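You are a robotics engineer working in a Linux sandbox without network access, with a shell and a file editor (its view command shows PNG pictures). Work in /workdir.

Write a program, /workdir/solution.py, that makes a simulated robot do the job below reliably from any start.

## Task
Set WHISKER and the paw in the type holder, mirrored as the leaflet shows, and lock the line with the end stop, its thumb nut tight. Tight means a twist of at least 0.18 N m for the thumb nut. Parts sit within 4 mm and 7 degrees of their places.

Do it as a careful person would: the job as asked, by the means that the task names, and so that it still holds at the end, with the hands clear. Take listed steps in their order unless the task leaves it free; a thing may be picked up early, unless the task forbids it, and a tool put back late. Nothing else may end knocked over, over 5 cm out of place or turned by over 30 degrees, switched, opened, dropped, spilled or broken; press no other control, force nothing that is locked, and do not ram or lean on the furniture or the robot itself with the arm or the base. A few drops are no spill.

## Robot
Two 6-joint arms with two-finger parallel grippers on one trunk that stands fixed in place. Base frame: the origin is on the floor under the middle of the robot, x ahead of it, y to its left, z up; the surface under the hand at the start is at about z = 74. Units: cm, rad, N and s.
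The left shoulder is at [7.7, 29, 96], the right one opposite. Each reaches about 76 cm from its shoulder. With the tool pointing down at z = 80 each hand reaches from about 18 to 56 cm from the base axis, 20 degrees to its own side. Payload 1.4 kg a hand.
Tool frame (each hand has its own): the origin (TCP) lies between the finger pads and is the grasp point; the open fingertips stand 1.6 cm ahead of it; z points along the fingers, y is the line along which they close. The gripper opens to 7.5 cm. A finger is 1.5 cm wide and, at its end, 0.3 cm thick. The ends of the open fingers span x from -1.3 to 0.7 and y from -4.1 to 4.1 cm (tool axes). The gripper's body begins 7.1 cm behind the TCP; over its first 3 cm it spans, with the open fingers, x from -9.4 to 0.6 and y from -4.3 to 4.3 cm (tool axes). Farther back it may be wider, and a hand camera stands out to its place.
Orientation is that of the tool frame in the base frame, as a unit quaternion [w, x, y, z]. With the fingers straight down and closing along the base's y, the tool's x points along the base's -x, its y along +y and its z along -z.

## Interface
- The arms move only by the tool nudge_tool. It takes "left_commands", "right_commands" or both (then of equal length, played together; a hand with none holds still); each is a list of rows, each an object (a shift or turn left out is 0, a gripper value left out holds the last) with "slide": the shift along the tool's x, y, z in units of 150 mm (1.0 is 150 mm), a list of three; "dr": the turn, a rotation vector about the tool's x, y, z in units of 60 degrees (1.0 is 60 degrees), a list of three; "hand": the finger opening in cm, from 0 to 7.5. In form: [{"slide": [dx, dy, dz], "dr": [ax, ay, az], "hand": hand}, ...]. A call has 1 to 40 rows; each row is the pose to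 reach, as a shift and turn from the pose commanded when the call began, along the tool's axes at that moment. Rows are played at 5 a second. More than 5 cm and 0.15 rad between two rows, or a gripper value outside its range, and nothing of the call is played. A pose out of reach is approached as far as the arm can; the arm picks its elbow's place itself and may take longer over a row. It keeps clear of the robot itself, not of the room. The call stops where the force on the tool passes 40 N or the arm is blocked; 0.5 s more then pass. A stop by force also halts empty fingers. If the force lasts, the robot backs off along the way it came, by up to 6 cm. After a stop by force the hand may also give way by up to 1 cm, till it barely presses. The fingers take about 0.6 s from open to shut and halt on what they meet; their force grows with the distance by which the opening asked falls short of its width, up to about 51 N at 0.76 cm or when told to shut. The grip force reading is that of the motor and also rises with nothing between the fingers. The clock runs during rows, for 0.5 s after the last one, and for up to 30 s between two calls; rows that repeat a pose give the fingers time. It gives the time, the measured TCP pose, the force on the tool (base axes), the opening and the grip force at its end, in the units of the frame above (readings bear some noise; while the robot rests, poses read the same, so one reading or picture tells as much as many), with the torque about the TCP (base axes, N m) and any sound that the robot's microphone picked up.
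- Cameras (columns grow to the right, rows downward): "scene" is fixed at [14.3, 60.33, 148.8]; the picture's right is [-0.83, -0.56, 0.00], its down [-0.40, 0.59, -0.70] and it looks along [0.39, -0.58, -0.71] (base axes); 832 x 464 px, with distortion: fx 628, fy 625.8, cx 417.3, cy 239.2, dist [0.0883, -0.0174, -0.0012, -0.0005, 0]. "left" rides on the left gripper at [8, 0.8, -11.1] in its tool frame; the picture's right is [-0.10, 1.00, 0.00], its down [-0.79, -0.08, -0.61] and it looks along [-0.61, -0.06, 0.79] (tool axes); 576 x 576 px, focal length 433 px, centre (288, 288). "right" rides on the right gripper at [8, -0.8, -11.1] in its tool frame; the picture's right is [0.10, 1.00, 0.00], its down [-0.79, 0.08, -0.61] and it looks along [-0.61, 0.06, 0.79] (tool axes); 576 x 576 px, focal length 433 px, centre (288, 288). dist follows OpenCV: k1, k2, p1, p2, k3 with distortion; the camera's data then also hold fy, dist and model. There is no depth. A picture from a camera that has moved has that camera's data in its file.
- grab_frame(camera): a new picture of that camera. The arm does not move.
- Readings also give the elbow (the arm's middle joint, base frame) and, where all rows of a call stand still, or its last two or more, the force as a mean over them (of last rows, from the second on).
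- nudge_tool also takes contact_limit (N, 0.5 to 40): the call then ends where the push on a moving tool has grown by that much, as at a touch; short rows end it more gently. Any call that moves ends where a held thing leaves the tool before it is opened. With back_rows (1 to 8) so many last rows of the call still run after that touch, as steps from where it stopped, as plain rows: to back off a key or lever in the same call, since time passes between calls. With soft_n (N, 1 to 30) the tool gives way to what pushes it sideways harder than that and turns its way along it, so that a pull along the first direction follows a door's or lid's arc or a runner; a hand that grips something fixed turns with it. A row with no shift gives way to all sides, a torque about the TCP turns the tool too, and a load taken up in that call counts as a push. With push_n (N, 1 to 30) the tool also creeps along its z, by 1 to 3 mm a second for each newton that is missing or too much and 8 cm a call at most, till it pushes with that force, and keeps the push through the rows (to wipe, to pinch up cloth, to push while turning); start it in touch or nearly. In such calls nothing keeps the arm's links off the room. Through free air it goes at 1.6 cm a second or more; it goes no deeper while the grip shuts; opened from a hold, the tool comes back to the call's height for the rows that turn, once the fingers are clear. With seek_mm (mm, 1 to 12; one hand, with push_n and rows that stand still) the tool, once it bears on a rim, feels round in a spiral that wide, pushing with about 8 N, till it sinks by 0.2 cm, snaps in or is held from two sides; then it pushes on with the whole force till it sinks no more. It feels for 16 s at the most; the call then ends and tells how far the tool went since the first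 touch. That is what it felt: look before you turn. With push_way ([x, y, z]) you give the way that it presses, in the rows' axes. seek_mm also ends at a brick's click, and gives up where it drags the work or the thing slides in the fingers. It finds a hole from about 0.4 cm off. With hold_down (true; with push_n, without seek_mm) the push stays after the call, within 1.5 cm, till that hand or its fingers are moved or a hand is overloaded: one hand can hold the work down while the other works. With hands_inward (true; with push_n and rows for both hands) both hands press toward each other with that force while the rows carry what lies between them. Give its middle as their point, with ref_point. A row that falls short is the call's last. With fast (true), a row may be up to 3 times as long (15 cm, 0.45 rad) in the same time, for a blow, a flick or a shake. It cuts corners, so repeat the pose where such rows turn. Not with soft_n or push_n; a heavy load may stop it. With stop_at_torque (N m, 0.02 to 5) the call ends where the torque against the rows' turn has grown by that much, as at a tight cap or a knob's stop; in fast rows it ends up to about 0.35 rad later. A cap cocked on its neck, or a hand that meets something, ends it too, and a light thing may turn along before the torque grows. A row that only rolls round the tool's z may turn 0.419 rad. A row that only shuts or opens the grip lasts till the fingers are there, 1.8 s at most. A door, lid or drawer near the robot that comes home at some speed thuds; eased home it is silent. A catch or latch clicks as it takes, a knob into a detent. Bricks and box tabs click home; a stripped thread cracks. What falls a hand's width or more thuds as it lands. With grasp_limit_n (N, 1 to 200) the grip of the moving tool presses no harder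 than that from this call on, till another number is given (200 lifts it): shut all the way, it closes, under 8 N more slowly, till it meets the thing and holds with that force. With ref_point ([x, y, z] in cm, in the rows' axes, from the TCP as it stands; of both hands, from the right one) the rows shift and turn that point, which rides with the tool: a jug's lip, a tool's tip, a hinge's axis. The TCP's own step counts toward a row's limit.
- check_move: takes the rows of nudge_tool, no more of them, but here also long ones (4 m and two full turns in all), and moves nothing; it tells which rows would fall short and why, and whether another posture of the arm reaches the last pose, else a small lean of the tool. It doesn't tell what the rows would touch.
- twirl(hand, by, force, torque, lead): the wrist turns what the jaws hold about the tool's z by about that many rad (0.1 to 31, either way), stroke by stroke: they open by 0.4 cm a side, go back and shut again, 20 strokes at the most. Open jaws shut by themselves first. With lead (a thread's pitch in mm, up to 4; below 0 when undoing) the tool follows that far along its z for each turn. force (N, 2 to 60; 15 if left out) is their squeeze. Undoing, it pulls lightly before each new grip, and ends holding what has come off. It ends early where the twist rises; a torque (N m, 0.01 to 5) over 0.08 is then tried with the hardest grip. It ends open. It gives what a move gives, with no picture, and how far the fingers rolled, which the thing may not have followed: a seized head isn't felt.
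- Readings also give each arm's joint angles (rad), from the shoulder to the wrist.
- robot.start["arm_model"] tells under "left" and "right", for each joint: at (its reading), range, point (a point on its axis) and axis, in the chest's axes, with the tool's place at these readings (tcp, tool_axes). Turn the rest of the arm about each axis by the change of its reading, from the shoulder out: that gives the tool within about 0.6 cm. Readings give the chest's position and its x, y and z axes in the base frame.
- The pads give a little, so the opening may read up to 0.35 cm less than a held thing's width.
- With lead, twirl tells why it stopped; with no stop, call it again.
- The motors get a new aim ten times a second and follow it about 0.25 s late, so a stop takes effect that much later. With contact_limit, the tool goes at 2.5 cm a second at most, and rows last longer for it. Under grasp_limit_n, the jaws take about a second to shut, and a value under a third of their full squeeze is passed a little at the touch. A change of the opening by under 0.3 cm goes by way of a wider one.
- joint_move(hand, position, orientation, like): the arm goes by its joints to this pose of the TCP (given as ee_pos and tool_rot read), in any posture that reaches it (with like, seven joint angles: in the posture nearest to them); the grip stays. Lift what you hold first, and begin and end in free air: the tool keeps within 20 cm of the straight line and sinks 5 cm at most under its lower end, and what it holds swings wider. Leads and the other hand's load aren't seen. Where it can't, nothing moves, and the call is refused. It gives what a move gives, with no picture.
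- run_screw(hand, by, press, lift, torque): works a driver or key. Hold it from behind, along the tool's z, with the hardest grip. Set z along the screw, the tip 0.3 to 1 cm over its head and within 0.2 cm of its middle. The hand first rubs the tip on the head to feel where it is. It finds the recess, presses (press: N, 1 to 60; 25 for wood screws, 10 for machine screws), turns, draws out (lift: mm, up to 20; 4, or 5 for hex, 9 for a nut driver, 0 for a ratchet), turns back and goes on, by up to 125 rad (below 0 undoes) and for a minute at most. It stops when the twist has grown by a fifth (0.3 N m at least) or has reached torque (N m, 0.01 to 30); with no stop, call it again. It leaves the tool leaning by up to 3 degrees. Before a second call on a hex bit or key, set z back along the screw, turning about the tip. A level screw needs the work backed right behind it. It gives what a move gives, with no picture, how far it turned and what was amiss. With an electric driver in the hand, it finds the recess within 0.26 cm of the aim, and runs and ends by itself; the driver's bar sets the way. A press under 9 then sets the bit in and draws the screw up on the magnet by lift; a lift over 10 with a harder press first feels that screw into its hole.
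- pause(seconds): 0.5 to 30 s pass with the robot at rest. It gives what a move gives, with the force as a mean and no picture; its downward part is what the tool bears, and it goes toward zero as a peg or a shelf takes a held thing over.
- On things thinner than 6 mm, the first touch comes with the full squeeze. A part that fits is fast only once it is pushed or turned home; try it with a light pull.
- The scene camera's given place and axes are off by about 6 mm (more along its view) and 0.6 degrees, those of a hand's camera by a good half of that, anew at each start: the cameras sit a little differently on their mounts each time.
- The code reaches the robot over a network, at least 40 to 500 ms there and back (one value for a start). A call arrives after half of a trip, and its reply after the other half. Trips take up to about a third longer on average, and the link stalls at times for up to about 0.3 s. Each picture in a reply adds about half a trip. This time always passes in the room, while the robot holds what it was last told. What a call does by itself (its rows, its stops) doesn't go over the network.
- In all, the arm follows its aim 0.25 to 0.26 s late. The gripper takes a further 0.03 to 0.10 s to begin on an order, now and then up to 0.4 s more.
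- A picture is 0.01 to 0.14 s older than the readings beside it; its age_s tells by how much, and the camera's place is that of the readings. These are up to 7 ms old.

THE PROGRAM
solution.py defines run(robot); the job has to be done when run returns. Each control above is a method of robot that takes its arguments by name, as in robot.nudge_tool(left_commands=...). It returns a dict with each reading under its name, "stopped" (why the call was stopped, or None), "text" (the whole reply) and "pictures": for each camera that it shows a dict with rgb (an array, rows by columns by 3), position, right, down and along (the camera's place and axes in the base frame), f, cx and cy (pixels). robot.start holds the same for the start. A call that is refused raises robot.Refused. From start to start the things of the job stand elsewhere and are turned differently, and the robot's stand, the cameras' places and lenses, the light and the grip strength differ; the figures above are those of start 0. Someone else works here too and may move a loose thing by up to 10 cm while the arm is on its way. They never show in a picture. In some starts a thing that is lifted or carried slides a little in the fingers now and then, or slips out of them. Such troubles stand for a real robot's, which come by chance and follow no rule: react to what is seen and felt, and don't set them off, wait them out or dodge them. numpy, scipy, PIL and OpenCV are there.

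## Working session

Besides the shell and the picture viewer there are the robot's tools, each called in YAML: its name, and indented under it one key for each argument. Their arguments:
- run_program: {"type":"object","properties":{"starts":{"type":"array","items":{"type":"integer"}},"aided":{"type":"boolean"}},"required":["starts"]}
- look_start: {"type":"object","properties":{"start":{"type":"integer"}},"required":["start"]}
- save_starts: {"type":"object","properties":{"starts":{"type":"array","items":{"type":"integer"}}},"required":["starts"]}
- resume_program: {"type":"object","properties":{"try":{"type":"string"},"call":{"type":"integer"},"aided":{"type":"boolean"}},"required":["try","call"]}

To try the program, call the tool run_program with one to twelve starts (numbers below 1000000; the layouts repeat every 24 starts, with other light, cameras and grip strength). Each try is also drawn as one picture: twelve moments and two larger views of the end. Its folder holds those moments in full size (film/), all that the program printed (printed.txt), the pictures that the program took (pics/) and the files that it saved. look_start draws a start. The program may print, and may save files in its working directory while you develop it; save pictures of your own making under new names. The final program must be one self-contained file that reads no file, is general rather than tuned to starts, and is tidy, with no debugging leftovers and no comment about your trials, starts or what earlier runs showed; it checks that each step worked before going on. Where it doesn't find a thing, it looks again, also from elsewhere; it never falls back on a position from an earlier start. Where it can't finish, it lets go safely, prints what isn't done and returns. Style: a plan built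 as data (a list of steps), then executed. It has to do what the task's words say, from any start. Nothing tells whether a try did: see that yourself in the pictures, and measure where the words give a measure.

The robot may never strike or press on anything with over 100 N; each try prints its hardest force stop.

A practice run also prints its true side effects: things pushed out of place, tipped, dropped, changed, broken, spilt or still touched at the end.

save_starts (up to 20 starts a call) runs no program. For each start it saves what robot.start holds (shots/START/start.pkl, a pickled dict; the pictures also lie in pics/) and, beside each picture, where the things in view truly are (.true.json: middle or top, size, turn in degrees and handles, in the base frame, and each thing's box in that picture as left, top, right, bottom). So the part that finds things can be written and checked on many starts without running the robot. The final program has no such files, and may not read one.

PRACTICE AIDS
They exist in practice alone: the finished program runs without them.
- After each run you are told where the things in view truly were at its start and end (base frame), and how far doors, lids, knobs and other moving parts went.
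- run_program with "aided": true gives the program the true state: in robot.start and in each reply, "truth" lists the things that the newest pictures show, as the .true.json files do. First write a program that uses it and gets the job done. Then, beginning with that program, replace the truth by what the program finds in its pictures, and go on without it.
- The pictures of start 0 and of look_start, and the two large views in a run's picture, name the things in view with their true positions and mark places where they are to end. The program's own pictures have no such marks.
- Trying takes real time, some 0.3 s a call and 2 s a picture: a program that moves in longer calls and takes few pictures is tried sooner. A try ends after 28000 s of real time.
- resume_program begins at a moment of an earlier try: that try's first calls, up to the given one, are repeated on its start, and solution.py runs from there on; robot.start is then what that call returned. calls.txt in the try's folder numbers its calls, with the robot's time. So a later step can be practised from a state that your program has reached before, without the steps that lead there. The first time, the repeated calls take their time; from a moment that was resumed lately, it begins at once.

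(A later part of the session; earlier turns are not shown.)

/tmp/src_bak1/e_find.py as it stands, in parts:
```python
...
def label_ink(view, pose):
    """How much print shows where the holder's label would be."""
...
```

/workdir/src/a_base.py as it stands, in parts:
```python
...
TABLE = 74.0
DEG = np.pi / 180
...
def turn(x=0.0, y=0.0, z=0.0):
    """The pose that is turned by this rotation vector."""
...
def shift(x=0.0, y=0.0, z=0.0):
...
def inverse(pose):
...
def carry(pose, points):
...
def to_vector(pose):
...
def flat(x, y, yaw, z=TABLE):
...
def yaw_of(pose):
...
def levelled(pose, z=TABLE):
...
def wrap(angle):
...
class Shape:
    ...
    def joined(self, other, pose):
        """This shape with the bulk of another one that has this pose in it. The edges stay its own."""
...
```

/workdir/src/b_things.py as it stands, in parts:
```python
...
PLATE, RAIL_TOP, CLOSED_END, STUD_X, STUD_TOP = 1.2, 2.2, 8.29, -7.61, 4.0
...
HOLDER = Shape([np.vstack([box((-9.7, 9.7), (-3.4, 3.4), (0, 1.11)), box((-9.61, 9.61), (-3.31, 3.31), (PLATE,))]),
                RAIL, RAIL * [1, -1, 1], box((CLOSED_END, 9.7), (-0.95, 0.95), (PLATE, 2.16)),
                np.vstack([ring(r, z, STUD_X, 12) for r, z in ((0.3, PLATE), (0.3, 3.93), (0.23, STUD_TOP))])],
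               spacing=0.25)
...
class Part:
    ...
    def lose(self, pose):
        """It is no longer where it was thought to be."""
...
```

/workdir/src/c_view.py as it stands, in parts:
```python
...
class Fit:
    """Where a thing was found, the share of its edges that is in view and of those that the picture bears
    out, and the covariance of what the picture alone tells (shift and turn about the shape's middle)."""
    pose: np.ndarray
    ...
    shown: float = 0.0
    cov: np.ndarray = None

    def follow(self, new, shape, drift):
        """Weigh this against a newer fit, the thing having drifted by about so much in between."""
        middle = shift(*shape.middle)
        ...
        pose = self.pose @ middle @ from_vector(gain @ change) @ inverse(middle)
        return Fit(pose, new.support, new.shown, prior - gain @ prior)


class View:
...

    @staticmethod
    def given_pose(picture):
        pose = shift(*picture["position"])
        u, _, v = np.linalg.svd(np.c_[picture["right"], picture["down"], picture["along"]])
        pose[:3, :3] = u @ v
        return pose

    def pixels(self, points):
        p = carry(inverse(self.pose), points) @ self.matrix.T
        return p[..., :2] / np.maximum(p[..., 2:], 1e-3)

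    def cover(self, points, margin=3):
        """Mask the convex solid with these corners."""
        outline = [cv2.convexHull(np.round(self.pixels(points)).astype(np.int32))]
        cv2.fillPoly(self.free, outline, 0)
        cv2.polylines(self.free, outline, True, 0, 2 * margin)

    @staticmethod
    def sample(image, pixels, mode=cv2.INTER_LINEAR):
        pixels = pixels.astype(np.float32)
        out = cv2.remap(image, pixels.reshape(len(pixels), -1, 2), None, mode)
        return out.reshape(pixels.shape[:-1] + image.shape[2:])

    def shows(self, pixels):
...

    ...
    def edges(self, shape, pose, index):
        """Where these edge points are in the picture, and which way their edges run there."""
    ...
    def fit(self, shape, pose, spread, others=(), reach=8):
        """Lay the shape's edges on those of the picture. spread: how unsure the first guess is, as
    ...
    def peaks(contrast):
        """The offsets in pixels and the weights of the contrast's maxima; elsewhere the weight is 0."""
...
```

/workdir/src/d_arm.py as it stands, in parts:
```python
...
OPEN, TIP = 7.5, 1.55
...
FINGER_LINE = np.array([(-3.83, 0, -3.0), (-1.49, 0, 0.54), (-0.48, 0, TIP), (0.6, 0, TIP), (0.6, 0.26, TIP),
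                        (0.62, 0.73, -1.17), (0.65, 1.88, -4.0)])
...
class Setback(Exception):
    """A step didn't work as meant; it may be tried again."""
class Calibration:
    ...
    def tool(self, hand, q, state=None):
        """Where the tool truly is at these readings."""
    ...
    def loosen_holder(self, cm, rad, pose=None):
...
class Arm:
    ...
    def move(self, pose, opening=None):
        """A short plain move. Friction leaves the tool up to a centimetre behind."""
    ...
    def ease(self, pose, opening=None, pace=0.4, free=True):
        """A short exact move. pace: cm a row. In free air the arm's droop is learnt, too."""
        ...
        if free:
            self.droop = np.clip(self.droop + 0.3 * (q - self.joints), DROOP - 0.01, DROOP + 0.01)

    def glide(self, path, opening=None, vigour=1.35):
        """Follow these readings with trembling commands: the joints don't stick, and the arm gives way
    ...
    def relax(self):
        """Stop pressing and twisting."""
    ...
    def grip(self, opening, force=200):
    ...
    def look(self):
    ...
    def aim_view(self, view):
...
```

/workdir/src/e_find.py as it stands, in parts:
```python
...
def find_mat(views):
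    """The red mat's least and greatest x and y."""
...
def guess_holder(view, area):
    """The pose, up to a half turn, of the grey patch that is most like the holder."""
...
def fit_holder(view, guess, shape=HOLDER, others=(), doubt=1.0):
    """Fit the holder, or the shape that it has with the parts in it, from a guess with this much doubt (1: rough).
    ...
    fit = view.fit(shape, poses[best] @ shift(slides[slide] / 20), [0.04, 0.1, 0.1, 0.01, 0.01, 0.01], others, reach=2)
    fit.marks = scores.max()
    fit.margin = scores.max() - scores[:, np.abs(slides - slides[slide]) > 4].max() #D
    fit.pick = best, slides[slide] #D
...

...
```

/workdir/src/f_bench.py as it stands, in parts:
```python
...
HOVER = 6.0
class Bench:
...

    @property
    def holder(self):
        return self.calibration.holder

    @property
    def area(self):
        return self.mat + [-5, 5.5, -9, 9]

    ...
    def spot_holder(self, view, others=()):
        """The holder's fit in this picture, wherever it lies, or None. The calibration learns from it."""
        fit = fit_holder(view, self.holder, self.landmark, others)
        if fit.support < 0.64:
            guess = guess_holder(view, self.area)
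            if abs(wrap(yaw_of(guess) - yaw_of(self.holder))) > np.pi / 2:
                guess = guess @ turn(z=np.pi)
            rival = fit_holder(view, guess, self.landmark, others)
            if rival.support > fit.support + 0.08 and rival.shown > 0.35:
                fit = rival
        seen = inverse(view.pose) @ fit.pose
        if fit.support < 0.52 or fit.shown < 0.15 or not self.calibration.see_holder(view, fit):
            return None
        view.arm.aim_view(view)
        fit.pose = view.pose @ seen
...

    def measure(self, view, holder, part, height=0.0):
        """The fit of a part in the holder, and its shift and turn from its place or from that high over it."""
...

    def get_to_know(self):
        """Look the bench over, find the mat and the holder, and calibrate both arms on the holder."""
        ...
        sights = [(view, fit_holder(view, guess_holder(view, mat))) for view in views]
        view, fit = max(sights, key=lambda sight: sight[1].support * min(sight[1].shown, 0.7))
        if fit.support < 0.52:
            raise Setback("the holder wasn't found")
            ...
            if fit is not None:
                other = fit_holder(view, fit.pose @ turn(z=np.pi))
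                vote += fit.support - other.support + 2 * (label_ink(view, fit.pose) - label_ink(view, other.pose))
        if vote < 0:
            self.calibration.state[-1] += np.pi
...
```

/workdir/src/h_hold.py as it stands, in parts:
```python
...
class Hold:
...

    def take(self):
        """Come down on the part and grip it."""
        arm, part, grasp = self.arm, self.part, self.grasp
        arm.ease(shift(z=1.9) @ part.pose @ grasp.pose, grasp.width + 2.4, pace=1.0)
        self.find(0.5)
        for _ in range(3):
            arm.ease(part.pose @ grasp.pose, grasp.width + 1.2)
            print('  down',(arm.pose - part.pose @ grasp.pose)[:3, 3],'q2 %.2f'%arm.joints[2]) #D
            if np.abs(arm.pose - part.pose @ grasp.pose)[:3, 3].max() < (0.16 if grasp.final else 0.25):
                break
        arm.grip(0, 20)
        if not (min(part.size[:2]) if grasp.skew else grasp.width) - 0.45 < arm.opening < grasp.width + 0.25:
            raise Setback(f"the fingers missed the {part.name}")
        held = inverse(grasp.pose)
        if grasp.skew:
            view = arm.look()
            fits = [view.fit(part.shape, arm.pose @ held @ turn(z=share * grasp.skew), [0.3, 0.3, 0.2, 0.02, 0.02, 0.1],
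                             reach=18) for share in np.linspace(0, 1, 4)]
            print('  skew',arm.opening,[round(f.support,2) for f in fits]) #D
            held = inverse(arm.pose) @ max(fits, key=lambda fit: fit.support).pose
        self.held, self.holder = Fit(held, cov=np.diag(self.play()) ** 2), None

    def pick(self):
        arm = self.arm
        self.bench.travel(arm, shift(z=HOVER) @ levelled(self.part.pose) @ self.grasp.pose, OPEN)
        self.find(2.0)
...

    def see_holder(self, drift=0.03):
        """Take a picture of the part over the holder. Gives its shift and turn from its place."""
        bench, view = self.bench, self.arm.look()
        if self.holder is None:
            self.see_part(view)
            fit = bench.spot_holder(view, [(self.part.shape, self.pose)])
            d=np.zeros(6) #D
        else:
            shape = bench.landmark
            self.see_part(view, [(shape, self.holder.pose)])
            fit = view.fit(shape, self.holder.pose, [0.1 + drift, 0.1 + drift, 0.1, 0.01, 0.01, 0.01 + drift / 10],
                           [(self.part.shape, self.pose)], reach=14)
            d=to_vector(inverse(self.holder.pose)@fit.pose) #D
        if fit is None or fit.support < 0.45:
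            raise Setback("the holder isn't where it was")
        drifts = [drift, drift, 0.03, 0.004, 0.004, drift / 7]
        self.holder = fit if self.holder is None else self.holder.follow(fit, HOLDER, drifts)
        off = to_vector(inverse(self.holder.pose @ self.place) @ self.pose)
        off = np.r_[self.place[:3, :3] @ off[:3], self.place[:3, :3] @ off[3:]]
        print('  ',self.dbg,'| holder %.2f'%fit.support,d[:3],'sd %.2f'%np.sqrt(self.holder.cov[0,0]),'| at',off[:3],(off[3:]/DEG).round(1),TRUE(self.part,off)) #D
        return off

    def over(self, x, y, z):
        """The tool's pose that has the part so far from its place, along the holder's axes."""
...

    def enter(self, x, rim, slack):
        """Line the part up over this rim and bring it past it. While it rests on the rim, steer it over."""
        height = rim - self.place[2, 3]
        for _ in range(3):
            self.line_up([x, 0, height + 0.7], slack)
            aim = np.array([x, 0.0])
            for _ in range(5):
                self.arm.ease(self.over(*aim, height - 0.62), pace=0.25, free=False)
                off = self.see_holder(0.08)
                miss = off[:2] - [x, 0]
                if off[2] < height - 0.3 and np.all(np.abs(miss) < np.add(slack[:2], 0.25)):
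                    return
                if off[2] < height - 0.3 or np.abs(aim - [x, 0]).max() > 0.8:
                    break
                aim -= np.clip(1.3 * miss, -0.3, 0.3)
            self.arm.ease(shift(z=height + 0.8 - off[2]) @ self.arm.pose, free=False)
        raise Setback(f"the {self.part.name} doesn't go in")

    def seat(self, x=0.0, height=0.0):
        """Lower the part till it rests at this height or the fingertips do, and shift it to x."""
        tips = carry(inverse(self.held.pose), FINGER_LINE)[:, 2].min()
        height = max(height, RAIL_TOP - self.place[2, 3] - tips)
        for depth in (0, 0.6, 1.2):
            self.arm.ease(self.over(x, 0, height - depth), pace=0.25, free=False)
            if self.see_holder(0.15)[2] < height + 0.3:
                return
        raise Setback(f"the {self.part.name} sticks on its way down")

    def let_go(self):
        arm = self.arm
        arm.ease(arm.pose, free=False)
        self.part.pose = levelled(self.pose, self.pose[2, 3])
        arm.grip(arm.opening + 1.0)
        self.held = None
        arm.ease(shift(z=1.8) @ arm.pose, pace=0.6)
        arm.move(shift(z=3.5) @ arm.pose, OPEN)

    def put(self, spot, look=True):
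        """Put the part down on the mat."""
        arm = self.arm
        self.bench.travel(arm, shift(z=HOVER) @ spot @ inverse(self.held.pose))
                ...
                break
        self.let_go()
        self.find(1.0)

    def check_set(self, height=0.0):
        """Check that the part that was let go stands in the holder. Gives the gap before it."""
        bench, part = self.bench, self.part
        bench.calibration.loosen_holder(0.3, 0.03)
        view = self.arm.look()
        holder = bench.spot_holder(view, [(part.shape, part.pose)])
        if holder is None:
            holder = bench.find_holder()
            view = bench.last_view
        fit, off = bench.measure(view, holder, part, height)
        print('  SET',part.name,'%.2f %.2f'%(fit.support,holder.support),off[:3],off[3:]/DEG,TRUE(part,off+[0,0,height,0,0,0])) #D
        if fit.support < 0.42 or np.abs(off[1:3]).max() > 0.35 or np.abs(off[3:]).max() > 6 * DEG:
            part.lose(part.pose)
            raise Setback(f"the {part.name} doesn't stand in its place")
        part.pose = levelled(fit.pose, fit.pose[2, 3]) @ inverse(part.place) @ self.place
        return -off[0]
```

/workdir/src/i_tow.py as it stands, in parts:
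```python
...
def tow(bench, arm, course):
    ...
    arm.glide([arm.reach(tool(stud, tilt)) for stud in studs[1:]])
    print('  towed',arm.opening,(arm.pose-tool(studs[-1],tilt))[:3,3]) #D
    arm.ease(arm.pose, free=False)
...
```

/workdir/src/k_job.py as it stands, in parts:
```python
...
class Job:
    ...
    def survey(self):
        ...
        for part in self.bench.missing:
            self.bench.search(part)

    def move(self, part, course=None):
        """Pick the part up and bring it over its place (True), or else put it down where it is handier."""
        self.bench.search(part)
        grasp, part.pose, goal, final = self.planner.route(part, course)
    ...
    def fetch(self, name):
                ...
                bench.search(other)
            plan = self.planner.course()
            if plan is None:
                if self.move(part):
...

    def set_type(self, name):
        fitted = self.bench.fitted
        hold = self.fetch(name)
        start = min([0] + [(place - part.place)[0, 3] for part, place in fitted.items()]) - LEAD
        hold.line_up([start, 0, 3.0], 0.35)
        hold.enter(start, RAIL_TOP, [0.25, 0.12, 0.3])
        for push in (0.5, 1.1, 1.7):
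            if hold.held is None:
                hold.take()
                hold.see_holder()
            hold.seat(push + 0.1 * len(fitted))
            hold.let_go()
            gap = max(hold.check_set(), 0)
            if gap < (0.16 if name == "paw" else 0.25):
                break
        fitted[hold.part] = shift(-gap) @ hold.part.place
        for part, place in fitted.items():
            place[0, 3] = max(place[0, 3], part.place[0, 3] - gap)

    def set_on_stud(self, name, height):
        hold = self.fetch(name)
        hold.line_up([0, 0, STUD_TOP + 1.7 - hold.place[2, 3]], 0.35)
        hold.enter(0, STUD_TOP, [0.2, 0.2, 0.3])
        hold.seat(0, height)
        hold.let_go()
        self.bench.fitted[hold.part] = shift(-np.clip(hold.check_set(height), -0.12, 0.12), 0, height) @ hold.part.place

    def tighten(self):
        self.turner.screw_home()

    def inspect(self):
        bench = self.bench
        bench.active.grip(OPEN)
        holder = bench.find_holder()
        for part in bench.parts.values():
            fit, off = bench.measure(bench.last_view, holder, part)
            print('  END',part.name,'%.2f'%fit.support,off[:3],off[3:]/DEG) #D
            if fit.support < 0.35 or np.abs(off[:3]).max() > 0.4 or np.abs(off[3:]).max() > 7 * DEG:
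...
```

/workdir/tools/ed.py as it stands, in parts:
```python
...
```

```bash
cd /workdir && python3 - <<'E'
import sys; sys.path.insert(0,'tools')
from ed import sub
s=open('src/c_view.py').read()
a=s.index('    @staticmethod\n    def search('); b=s.index('    @staticmethod\n    def peaks(')
s=s[:a]+'''    @staticmethod
    def search(contrast, jacobian, spread, reach):
        """Narrowing random searches for the small move that puts the most contrast under the edges."""
        rng = np.random.default_rng(0)
        keep = rng.permutation(len(contrast))[:250]
        contrast, jacobian = contrast[keep], jacobian[keep]
        strength = contrast / (contrast + 0.08)
        strength -= ndimage.gaussian_filter1d(strength, 8, axis=1, mode="nearest")
        tables = [np.pad(ndimage.gaussian_filter1d(strength, blur, axis=1), ((0, 0), (1, 1)))
                  for blur in (3.0, 2.5, 2.0, 1.5, 1.0, 0.7)]
        rows, results = np.arange(len(keep)), []
        for _ in range(1 + reach // 7):
            mean, cov = np.zeros(6), np.diag(spread ** 2)
            for table in tables:
                tries = rng.multivariate_normal(mean, cov, 1000)
                columns = np.clip(np.rint(2 * (tries @ jacobian.T + reach)).astype(int) + 1, 0, table.shape[1] - 1)
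                score = table[rows, columns].mean(1) - 0.001 * np.sum((tries / spread) ** 2, 1)
                best = tries[np.argsort(-score)[:30]]
                mean, cov = best[:8].mean(0), 1.3 * np.cov(best.T) + np.diag((0.02 * spread) ** 2)
            results.append((score.max(), mean))
        return max(results, key=lambda result: result[0])[1]

'''+s[b:]
s=s.replace('''    out, and the covariance of what the picture alone tells (shift and turn about the shape's middle)."""''','''    out, the covariance of what the picture alone tells (shift and turn about the shape's middle) and, of
    the holder, how well its ends and its label show."""''').replace('''    cov: np.ndarray = None

    def follow''','''    cov: np.ndarray = None
    marks: float = 0.0

    def follow''')
open('src/c_view.py','w').write(s)
sub('e_find.py','''    fit.marks = scores.max()
''','''    if fit.cov is not None:
        fit.marks, fit.cov = scores.max(), np.linalg.inv(np.linalg.inv(fit.cov) + np.diag([150, 0, 0, 0, 0, 0]))
''')
E
cat > tools/t_cal.py <<'E'
from sv import *
def calibrate(run,doubt,verbose=False):
    R,cal,arms,V=survey_views(run); mat=find_mat(V); first=True; out=[]
    for v in V:
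        v.arm.aim_view(v); g=guess_holder(v,mat)
        fs=[fit_holder(v,g@turn(z=a),doubt=doubt) for a in(0,np.pi)]
        t=v.truth['type holder']; Tt=flat(*t['centre'][:2],t['yaw']*DEG)
        if abs(wrap(yaw_of(fs[0].pose)-yaw_of(Tt)))>np.pi/2: fs=fs[::-1]
        f=fs[0]; e=to_vector(inverse(Tt)@f.pose); ok=None; f2=f
        if f.support>0.5 and f.shown>0.35 and f.marks>1.5:
            if first: cal.loosen_holder(10,1,f.pose); first=False
            f2=fit_holder(v,f.pose,doubt=0.7)
            ok=cal.see_holder(v,f2); out.append([f.support,f2.support,f.marks,f2.marks,np.linalg.norm((f.pose-f2.pose)[:3,3]),ok,f.marks>fs[1].marks,f.marks+10*f.support>fs[1].marks+10*fs[1].support])
        if verbose: print(v.i,v.arm.hand[0],'d %.0f sup %.2f/%.2f/%.2f shown %.2f marks %.2f/%.2f/%.2f'%(np.linalg.norm(v.pose[:3,3]-Tt[:3,3]),f.support,fs[1].support,f2.support,f.shown,f.marks,fs[1].marks,f2.marks),e[:3],e[3:]/DEG,ok,(f.pose-f2.pose)[:3,3])
    for v in V: v.arm.aim_view(v)
    e=to_vector(inverse(Tt)@cal.holder)
    print(run,'holder err',e[:2],'%.1f'%(e[5]/DEG),len(out),np.mean(out,0))
if __name__=='__main__':
    for k in eval(sys.argv[2]): calibrate(f'008_start{k}',float(sys.argv[1]),k in eval(sys.argv[3]))
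E
python3 tools/t_cal.py 1 "range(24,36,2)" "(26,)" > /tmp/o1 & python3 tools/t_cal.py 1.6 "range(24,36,2)" "(26,)" >/tmp/o2; wait; cat /tmp/o1 /tmp/o2
```

```text
008_start24 holder err [-0.53 -1.07] 0.2 12 [0.83 0.83 3.77 4.03 0.1  1.   1.   1.  ]
3 l d 61 sup 0.70/0.68/0.70 shown 0.41 marks 0.92/0.92/0.92 [ 0.46  0.05 -0.69] [2.74 3.97 2.51] None [0. 0. 0.]
5 l d 56 sup 0.12/0.13/0.12 shown 0.21 marks 0.58/0.61/0.58 [-10.74  -6.2   -0.54] [ 1.66 -2.48 61.32] None [0. 0. 0.]
7 l d 50 sup 0.00/0.00/0.00 shown 0.00 marks 0.00/0.00/0.00 [-28.53  -1.97   0.  ] [  0.   0. -11.] None [0. 0. 0.]
9 l d 26 sup 0.65/0.65/0.65 shown 0.85 marks 3.37/1.57/3.39 [1.54 0.71 0.15] [ 4.17 -1.35 -1.15] True [ 0.01 -0.03 -0.02]
11 l d 27 sup 0.65/0.60/0.64 shown 0.70 marks 3.11/1.89/4.11 [ 0.34 -0.51  0.41] [-1.79 -0.15  1.13] True [ 0.   -0.   -0.01]
13 l d 20 sup 0.73/0.68/0.73 shown 0.47 marks 3.58/2.10/3.59 [ 0.56 -0.31 -0.2 ] [ 1.47 -0.45  0.29] True [ 0.02 -0.04 -0.03]
15 l d 22 sup 0.69/0.67/0.69 shown 0.69 marks 2.73/1.62/2.89 [ 0.4  -0.33 -0.09] [ 1.07 -0.33 -0.51] True [-0. -0.  0.]
18 r d 43 sup 0.75/0.72/0.76 shown 0.91 marks 2.54/1.48/2.47 [-3.47  1.22  0.85] [5.2  1.96 2.05] True [-0.02  0.    0.02]
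20 r d 37 sup 0.72/0.70/0.72 shown 1.00 marks 4.33/3.48/3.78 [-0.05 -0.1  -0.43] [ 2.13 -0.88 -1.56] True [-0.08  0.02  0.11]
22 r d 28 sup 0.83/0.76/0.83 shown 0.45 marks 2.11/1.98/2.07 [ 0.06 -0.6   0.04] [ 1.49 -0.72 -1.37] True [ 0.01 -0.02 -0.01]
24 r d 23 sup 0.72/0.65/0.72 shown 0.37 marks 2.35/2.28/2.36 [ 0.18 -0.8  -0.13] [ 0.63  1.27 -1.29] True [ 0.    0.   -0.01]
26 r d 29 sup 0.80/0.78/0.80 shown 0.83 marks 4.61/2.78/4.50 [ 0.02 -0.96 -0.19] [ 0.81 -0.27 -1.13] True [ 0.   -0.   -0.01]
28 r d 25 sup 0.69/0.66/0.69 shown 0.86 marks 6.75/2.91/6.73 [-0.   -1.07 -0.15] [-0.82  0.69 -1.05] True [-0. -0.  0.]
30 r d 30 sup 0.67/0.62/0.66 shown 0.88 marks 4.51/2.13/4.54 [ 0.05 -1.09 -0.1 ] [-0.68  0.92 -1.  ] True [ 0.   -0.07 -0.01]
008_start26 holder err [ 0.15 -0.94] -1.2 11 [0.72 0.72 3.64 3.67 0.04 1.   1.   1.  ]
008_start28 holder err [-0.27 -0.52] 0.1 12 [0.8  0.81 4.5  4.42 0.16 1.   0.92 1.  ]
008_start30 holder err [-1.18 -0.41] 1.4 8 [0.84 0.83 3.54 3.61 0.11 1.   1.   1.  ]
008_start32 holder err [0.24 0.9 ] -0.6 11 [0.81 0.82 3.56 3.58 0.09 1.   0.82 1.  ]
008_start34 holder err [0.53 0.93] 0.9 9 [0.74 0.74 4.68 4.44 0.15 1.   0.78 0.89]Traceback (most recent call last):
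  File "/workdir/tools/t_cal.py", line 19, in <module>
    for k in eval(sys.argv[2]): calibrate(f'008_start{k}',float(sys.argv[1]),k in eval(sys.argv[3]))
                                ~~~~~~~~~^^^^^^^^^^^^^^^^^^^^^^^^^^^^^^^^^^^^^^^^^^^^^^^^^^^^^^^^^^^
  File "/workdir/tools/t_cal.py", line 6, in calibrate
    fs=[fit_holder(v,g@turn(z=a),doubt=doubt) for a in(0,np.pi)]
        ~~~~~~~~~~^^^^^^^^^^^^^^^^^^^^^^^^^^^
  File "/workdir/src/e_find.py", line 97, in fit_holder
    scores = lengthwise(view, poses, shape, others, slides) - 0.01 * np.sum(tries ** 2, 1)[:, None]
             ~~~~~~~~~~^^^^^^^^^^^^^^^^^^^^^^^^^^^^^^^^^^^^
  File "/workdir/src/e_find.py", line 73, in lengthwise
    step = np.maximum(-side * greyer[:, 260 + 193 * side + slides], 0)
                              ~~~~~~^^^^^^^^^^^^^^^^^^^^^^^^^^^^^^
IndexError: index 521 is out of bounds for axis 1 with size 521
```

```bash
cd /workdir && python3 - <<'E'
import sys; sys.path.insert(0,'tools')
from ed import sub
# bench
sub('f_bench.py','''        fit = fit_holder(view, self.holder, self.landmark, others)
        if fit.support < 0.64:
            guess = guess_holder(view, self.area)
            if abs(wrap(yaw_of(guess) - yaw_of(self.holder))) > np.pi / 2:
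                guess = guess @ turn(z=np.pi)
            rival = fit_holder(view, guess, self.landmark, others)
            if rival.support > fit.support + 0.08 and rival.shown > 0.35:
                fit = rival
        seen = inverse(view.pose) @ fit.pose
        if fit.support < 0.52 or fit.shown < 0.15 or not self.calibration.see_holder(view, fit):
            return None
''','''        fit = fit_holder(view, self.holder, self.landmark, others)
        if fit.merit < 0.75:
            guess = guess_holder(view, self.area)
            if abs(wrap(yaw_of(guess) - yaw_of(self.holder))) > np.pi / 2:
                guess = guess @ turn(z=np.pi)
            rivals = [fit_holder(view, pose, self.landmark, others) for pose in (fit.pose, guess)]
            fit = max([fit] + [rival for rival in rivals if rival.shown > 0.25], key=lambda fit: fit.merit)
        seen = inverse(view.pose) @ fit.pose
        if not fit.sure or not self.calibration.see_holder(view, fit):
            print('   no holder %.2f %.2f %.2f'%(fit.support,fit.marks,fit.shown)) #D
            return None
''')
sub('c_view.py','''    marks: float = 0.0

''','''    marks: float = 0.0

    @property
    def merit(self):
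        return self.support + 0.04 * self.marks

    @property
    def sure(self):
        return self.support > 0.45 and self.marks > 1.3 and self.merit > 0.58 and self.shown > 0.15

''')
sub('c_view.py','return Fit(pose, new.support, new.shown, prior - gain @ prior)','return Fit(pose, new.support, new.shown, prior - gain @ prior, new.marks)')
sub('f_bench.py','''key=lambda sight: sight[1].support * min(sight[1].shown, 0.7))
        if fit.support < 0.52:''','''key=lambda sight: sight[1].merit * min(sight[1].shown, 0.7))
        if not fit.sure:''')
sub('f_bench.py','''                other = fit_holder(view, fit.pose @ turn(z=np.pi))
                vote += fit.support - other.support + 2 * (label_ink(view, fit.pose) - label_ink(view, other.pose))
''','''                vote += fit.merit - fit_holder(view, fit.pose @ turn(z=np.pi), doubt=0.3).merit
''')
s=open('src/f_bench.py').read()
a=s.index('    def measure(self'); b=s.index('    def get_to_know')
s=s[:a]+'''    def measure(self, view, holder, part, guesses):
        """The best fit of a part in the holder from these guesses, which are poses in the holder."""
        others = HOLDER
        for other, pose in self.fitted.items():
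            others = others if other is part else others.joined(other.shape, pose)
        spread = [0.15, 0.06, 0.1, 0.02, 0.02, 0.02 if part.alike else 1e-4]
        fits = [view.fit(part.shape, holder.pose @ guess, spread, [(others, holder.pose)], reach=5) for guess in guesses]
        for fit in fits if part.glyph is not None else ():
            fit.support *= max(likeness(view, part, fit.pose), 0) ** 0.5
        return max(fits, key=lambda fit: fit.support)

'''+s[b:]
open('src/f_bench.py','w').write(s)
sub('d_arm.py','self.droop + 0.3 * (q - self.joints)','self.droop + 0.2 * (q - self.joints)')
# hold
s=open('src/h_hold.py').read()
a=s.index('    def take(self'); b=s.index('    def pick(self')
s=s[:a]+'''    def take(self):
        """Come down on the part and grip it."""
        arm, part, grasp = self.arm, self.part, self.grasp
        arm.ease(shift(z=1.9) @ part.pose @ grasp.pose, grasp.width + 2.4, pace=1.0)
        self.find(0.5)
        for slack in np.linspace(0.14, 0.3, 6) * (1 if grasp.final else 1.5):
            arm.ease(part.pose @ grasp.pose, grasp.width + 1.2)
            miss = (inverse(arm.pose) @ part.pose @ grasp.pose)[:3, 3] * [1, 0, 1]
            print('  down',(arm.pose - part.pose @ grasp.pose)[:3, 3],'q2 %.2f'%arm.joints[2]) #D
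            if np.abs(arm.pose - part.pose @ grasp.pose)[:3, 3].max() < slack:
                break
        arm.grip(0, 20)
        if not (min(part.size[:2]) if grasp.skew else grasp.width) - 0.45 < arm.opening < grasp.width + 0.25:
            raise Setback(f"the fingers missed the {part.name}")
        held = shift(*miss) @ inverse(grasp.pose)
        if grasp.skew:
            view = arm.look()
            fits = [view.fit(part.shape, arm.pose @ held @ turn(z=share * grasp.skew), [0.3, 0.3, 0.2, 0.02, 0.02, 0.1],
                             reach=18) for share in np.linspace(0, 1, 4)]
            print('  skew',arm.opening,[round(f.support,2) for f in fits]) #D
            held = inverse(arm.pose) @ max(fits, key=lambda fit: fit.support).pose
        self.held, self.holder = Fit(held, cov=np.diag(self.play()) ** 2), None

'''+s[b:]
a=s.index('    def see_holder(self'); b=s.index('    def over(self')
s=s[:a]+'''    def see_holder(self, drift=0.03):
        """Take a picture of the part over the holder. Gives its shift and turn from its place."""
        bench, view = self.bench, self.arm.look()
        self.see_part(view, [(bench.landmark, self.holder.pose)] if self.holder else [])
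        others = [(self.part.shape, self.pose)]
        fit = self.holder and fit_holder(view, self.holder.pose, bench.landmark, others, 0.25 + drift)
        d=to_vector(inverse(self.holder.pose)@fit.pose) if fit else np.zeros(6) #D
        if fit and fit.sure and fit.merit > self.holder.merit - 0.15:
            self.holder = self.holder.follow(fit, HOLDER, [drift, drift, 0.03, 0.004, 0.004, drift / 7])
        else:
            if fit: print('   refit %.2f %.2f'%(fit.support,fit.marks)) #D
            self.holder = bench.spot_holder(view, others)
        if self.holder is None:
            raise Setback("the holder isn't where it was")
        off = to_vector(inverse(self.holder.pose @ self.place) @ self.pose)
        off = np.r_[self.place[:3, :3] @ off[:3], self.place[:3, :3] @ off[3:]]
        print('  ',self.dbg,'| holder %.2f %.1f'%(self.holder.support,self.holder.marks),d[:3],'| at',off[:3],(off[3:]/DEG).round(1),TRUE(self.part,off)) #D
        return off

'''+s[b:]
a=s.index('    def enter(self'); b=s.index('    def put(self')
s=s[:a]+'''    def enter(self, x, rim, slack):
        """Line the part up over this rim and bring it past it. While it rests on the rim, steer it over;
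        where it seems right and still rests, try a little to each side."""
        height = rim - self.place[2, 3]
        for aside in ((0, 0), (-0.2, 0), (0.2, 0), (0, 0.15), (0, -0.15)):
            goal = np.add((x, 0), aside)
            self.line_up([*goal, height + 0.7], slack)
            aim = goal
            for _ in range(4):
                self.arm.ease(self.over(*aim, height - 0.85), pace=0.25, free=False)
                off = self.see_holder(0.08)
                miss = off[:2] - goal
                if off[2] < height - 0.42 and np.all(np.abs(miss) < np.add(slack[:2], 0.4)):
                    return
                if off[2] < height - 0.42 or np.abs(aim - goal).max() > 0.7:
                    break
                aim = aim - np.clip(1.3 * miss, -0.3, 0.3)
            self.arm.ease(shift(z=height + 0.8 - off[2]) @ self.arm.pose, free=False)
        raise Setback(f"the {self.part.name} doesn't go in")

    def seat(self, x, height=0.0):
        """Lower the part at x till it rests at this height or the fingertips rest on the rails."""
        tips = carry(inverse(self.held.pose), FINGER_LINE)[:, 2].min()
        height = max(height, RAIL_TOP - self.place[2, 3] - tips)
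        for depth in (0.2, 0.7, 1.2):
            self.arm.ease(self.over(x, 0, height - depth), pace=0.25, free=False)
            if self.see_holder(0.1)[2] < height + 0.3:
                return
        raise Setback(f"the {self.part.name} sticks on its way down")

    def push(self, beyond):
        """Slide the type along the channel, aiming so far beyond its place."""
        self.arm.ease(self.over(beyond, 0, -0.1), pace=0.25, free=False)
        self.see_holder(0.2)

    def let_go(self):
        arm = self.arm
        self.part.pose = levelled(self.pose, self.pose[2, 3])
        arm.grip(arm.opening + 1.0)
        self.held = None
        arm.relax()
        arm.ease(shift(z=1.8) @ arm.pose, pace=0.6)
        arm.move(shift(z=3.5) @ arm.pose, OPEN)

'''+s[b:]
s=s.replace('''        self.let_go()
        self.find(1.0)''','''        arm.ease(arm.pose, free=False)
        self.let_go()
        self.find(1.0)''')
a=s.index('    def check_set(self')
s=s[:a]+'''    def check_set(self, height=0.0):
        """Check that the part that was let go stands in the holder at this height. Gives the gap before it."""
        bench, part = self.bench, self.part
        left = inverse(self.holder.pose) @ part.pose
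        bench.calibration.loosen_holder(0.3, 0.03, self.holder.pose)
        view = self.arm.look()
        holder = bench.spot_holder(view, [(part.shape, part.pose)])
        if holder is None:
            holder = bench.find_holder()
            view = bench.last_view
        place = shift(z=height) @ self.place
        guesses = [shift(left[0, 3] - place[0, 3] + x) @ place for x in (0, -0.3, 0.3, -0.6)]
        fit = bench.measure(view, holder, part, guesses + [left])
        off = to_vector(inverse(holder.pose @ place) @ fit.pose)
        print('  SET',part.name,'%.2f %.2f'%(fit.support,holder.support),self.place[:3,:3]@off[:3],off[3:]/DEG,TRUE(part,np.r_[self.place[:3,:3]@off[:3]+[0,0,height],0])) #D
        if fit.support < 0.42:
            part.lose(part.pose)
            raise Setback(f"the {part.name} doesn't show where it was let go")
        part.pose = levelled(fit.pose, fit.pose[2, 3])
        off = np.r_[self.place[:3, :3] @ off[:3], off[3:]]
        if np.abs(off[1:3]).max() > 0.35 or np.abs(off[3:]).max() > 6 * DEG:
            raise Setback(f"the {part.name} doesn't stand in its place")
        return -off[0]
'''
s=s.replace("self.bench.travel(arm, shift(z=HOVER) @ levelled(self.part.pose) @ self.grasp.pose, OPEN)","self.bench.travel(arm, shift(z=HOVER) @ levelled(self.part.pose) @ self.grasp.pose, OPEN)")
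open('src/h_hold.py','w').write(s)
# tow
sub('i_tow.py','''    print('  towed',''','''    aim = studs[-1]
    for _ in range(2):
        aim = aim + np.clip(tool(studs[-1], tilt)[:3, 3] - arm.pose[:3, 3], -1.5, 1.5) * [1, 1, 0]
        arm.glide([arm.reach(tool(aim, tilt))])
    print('  towed',''')
# job
sub('k_job.py','''        self.bench.search(part)
        grasp, part.pose, goal, final = self.planner.route(part, course)
        self.hold = Hold(self.bench, part, grasp)
        self.hold.pick()
''','''        if self.hold is not None and self.hold.part is part and self.hold.left_on_holder:
            goal, final = self.hold.place, True
        else:
            grasp, part.pose, goal, final = self.planner.route(part, course)
            self.hold = Hold(self.bench, part, grasp)
        self.hold.pick()
''')
sub('k_job.py','''            plan = self.planner.course()
''','''            plan = None if self.hold is not None and self.hold.left_on_holder else self.planner.course()
''')
sub('h_hold.py','''    @property
    def pose(self):''','''    @property
    def left_on_holder(self):
        """Whether the part was let go on the holder and isn't in its place."""
        return self.place is not None and self.part in self.bench.missing and self.part.pose[2, 3] > TABLE + 0.7

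    @property
    def pose(self):''')
s=open('src/k_job.py').read()
a=s.index('    def set_type(self'); b=s.index('    def tighten(self')
s=s[:a]+'''    def set_type(self, name):
        """Lower the type into the channel a little behind the line, and slide it up to it."""
        fitted = self.bench.fitted
        hold = self.fetch(name)
        start = min([0] + [(place - part.place)[0, 3] for part, place in fitted.items()]) - LEAD
        hold.line_up([start, 0, 3.0], 0.35)
        hold.enter(start, RAIL_TOP, [0.25, 0.12, 0.3])
        hold.seat(start)
        for beyond in (0.7, 1.3, 1.9):
            if hold.held is None:
                hold.take()
                hold.see_holder()
            hold.push(beyond + 0.08 * len(fitted))
            hold.let_go()
            gap = max(hold.check_set(), 0)
            if gap < (0.2 if name == "paw" else 0.4):
                break
        if gap > (0.4 if name == "paw" else 1.0):
            raise Setback(f"the {name} doesn't close up to the line")
        fitted[hold.part] = shift(-gap) @ hold.part.place
        for part, place in fitted.items():
            place[0, 3] = max(place[0, 3], part.place[0, 3] - gap)

    def set_on_stud(self, name, height):
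        hold = self.fetch(name)
        hold.line_up([0, 0, STUD_TOP + 1.7 - hold.place[2, 3]], 0.35)
        hold.enter(0, STUD_TOP, [0.2, 0.2, 0.3])
        hold.seat(0, height)
        hold.let_go()
        if abs(hold.check_set(height)) > 0.35:
            raise Setback(f"the {name} isn't on the stud")
        self.bench.fitted[hold.part] = shift(z=height) @ hold.part.place

'''+s[b:]
s=s.replace('''            fit, off = bench.measure(bench.last_view, holder, part)
''','''            fit = bench.measure(bench.last_view, holder, part, [shift(x) @ part.place for x in (0, -0.3)])
            off = to_vector(inverse(holder.pose @ part.place) @ fit.pose)
''')
open('src/k_job.py','w').write(s)
E
python3 tools/t_spot.py 1 3 030_start18 | tail -12; python3 tools/build.py dev
```

```text
  bad 603 end stop [ 0.11  0.39 -0.12] 0.45 marks 2.28 margin 0.96 (np.int64(35), np.int64(-17))
  bad 705 end stop [ 0.09  0.38 -0.04] 0.49 marks 2.12 margin 0.53 (np.int64(33), np.int64(-1))
030_start18 0.16s
   W 2 [-0.11  0.08  0.04  0.69  4.25  2.22  0.02] [0.02 0.01 0.03]
   H 2 [-0.14  0.   -0.04  0.71  5.32  3.03  0.02] [0.03 0.03 0.01]
   I 1 [-0.12  0.06 -0.08  0.62  5.31  3.29  0.02] [0. 0. 0.]
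   S 1 [ 0.25 -0.02 -0.15  0.72  3.97  2.6   0.08] [0. 0. 0.]
   K 3 [-0.15  0.01 -0.05  0.69  4.59  2.58  0.05] [0.03 0.08 0.06]
   E 3 [-0.06  0.03 -0.15  0.68  4.34  2.44  0.07] [0.15 0.02 0.05]
   R 3 [ 0.26 -0.   -0.1   0.7   3.72  1.51  0.03] [0.09 0.03 0.03]
   paw 3 [ 0.2   0.03 -0.1   0.66  4.42  2.35  0.02] [0.03 0.05 0.01]
   end stop 40 [0.07 0.06 0.12 0.62 2.66 1.62 0.03] [0.05 0.08 0.06]
1900 lines
```

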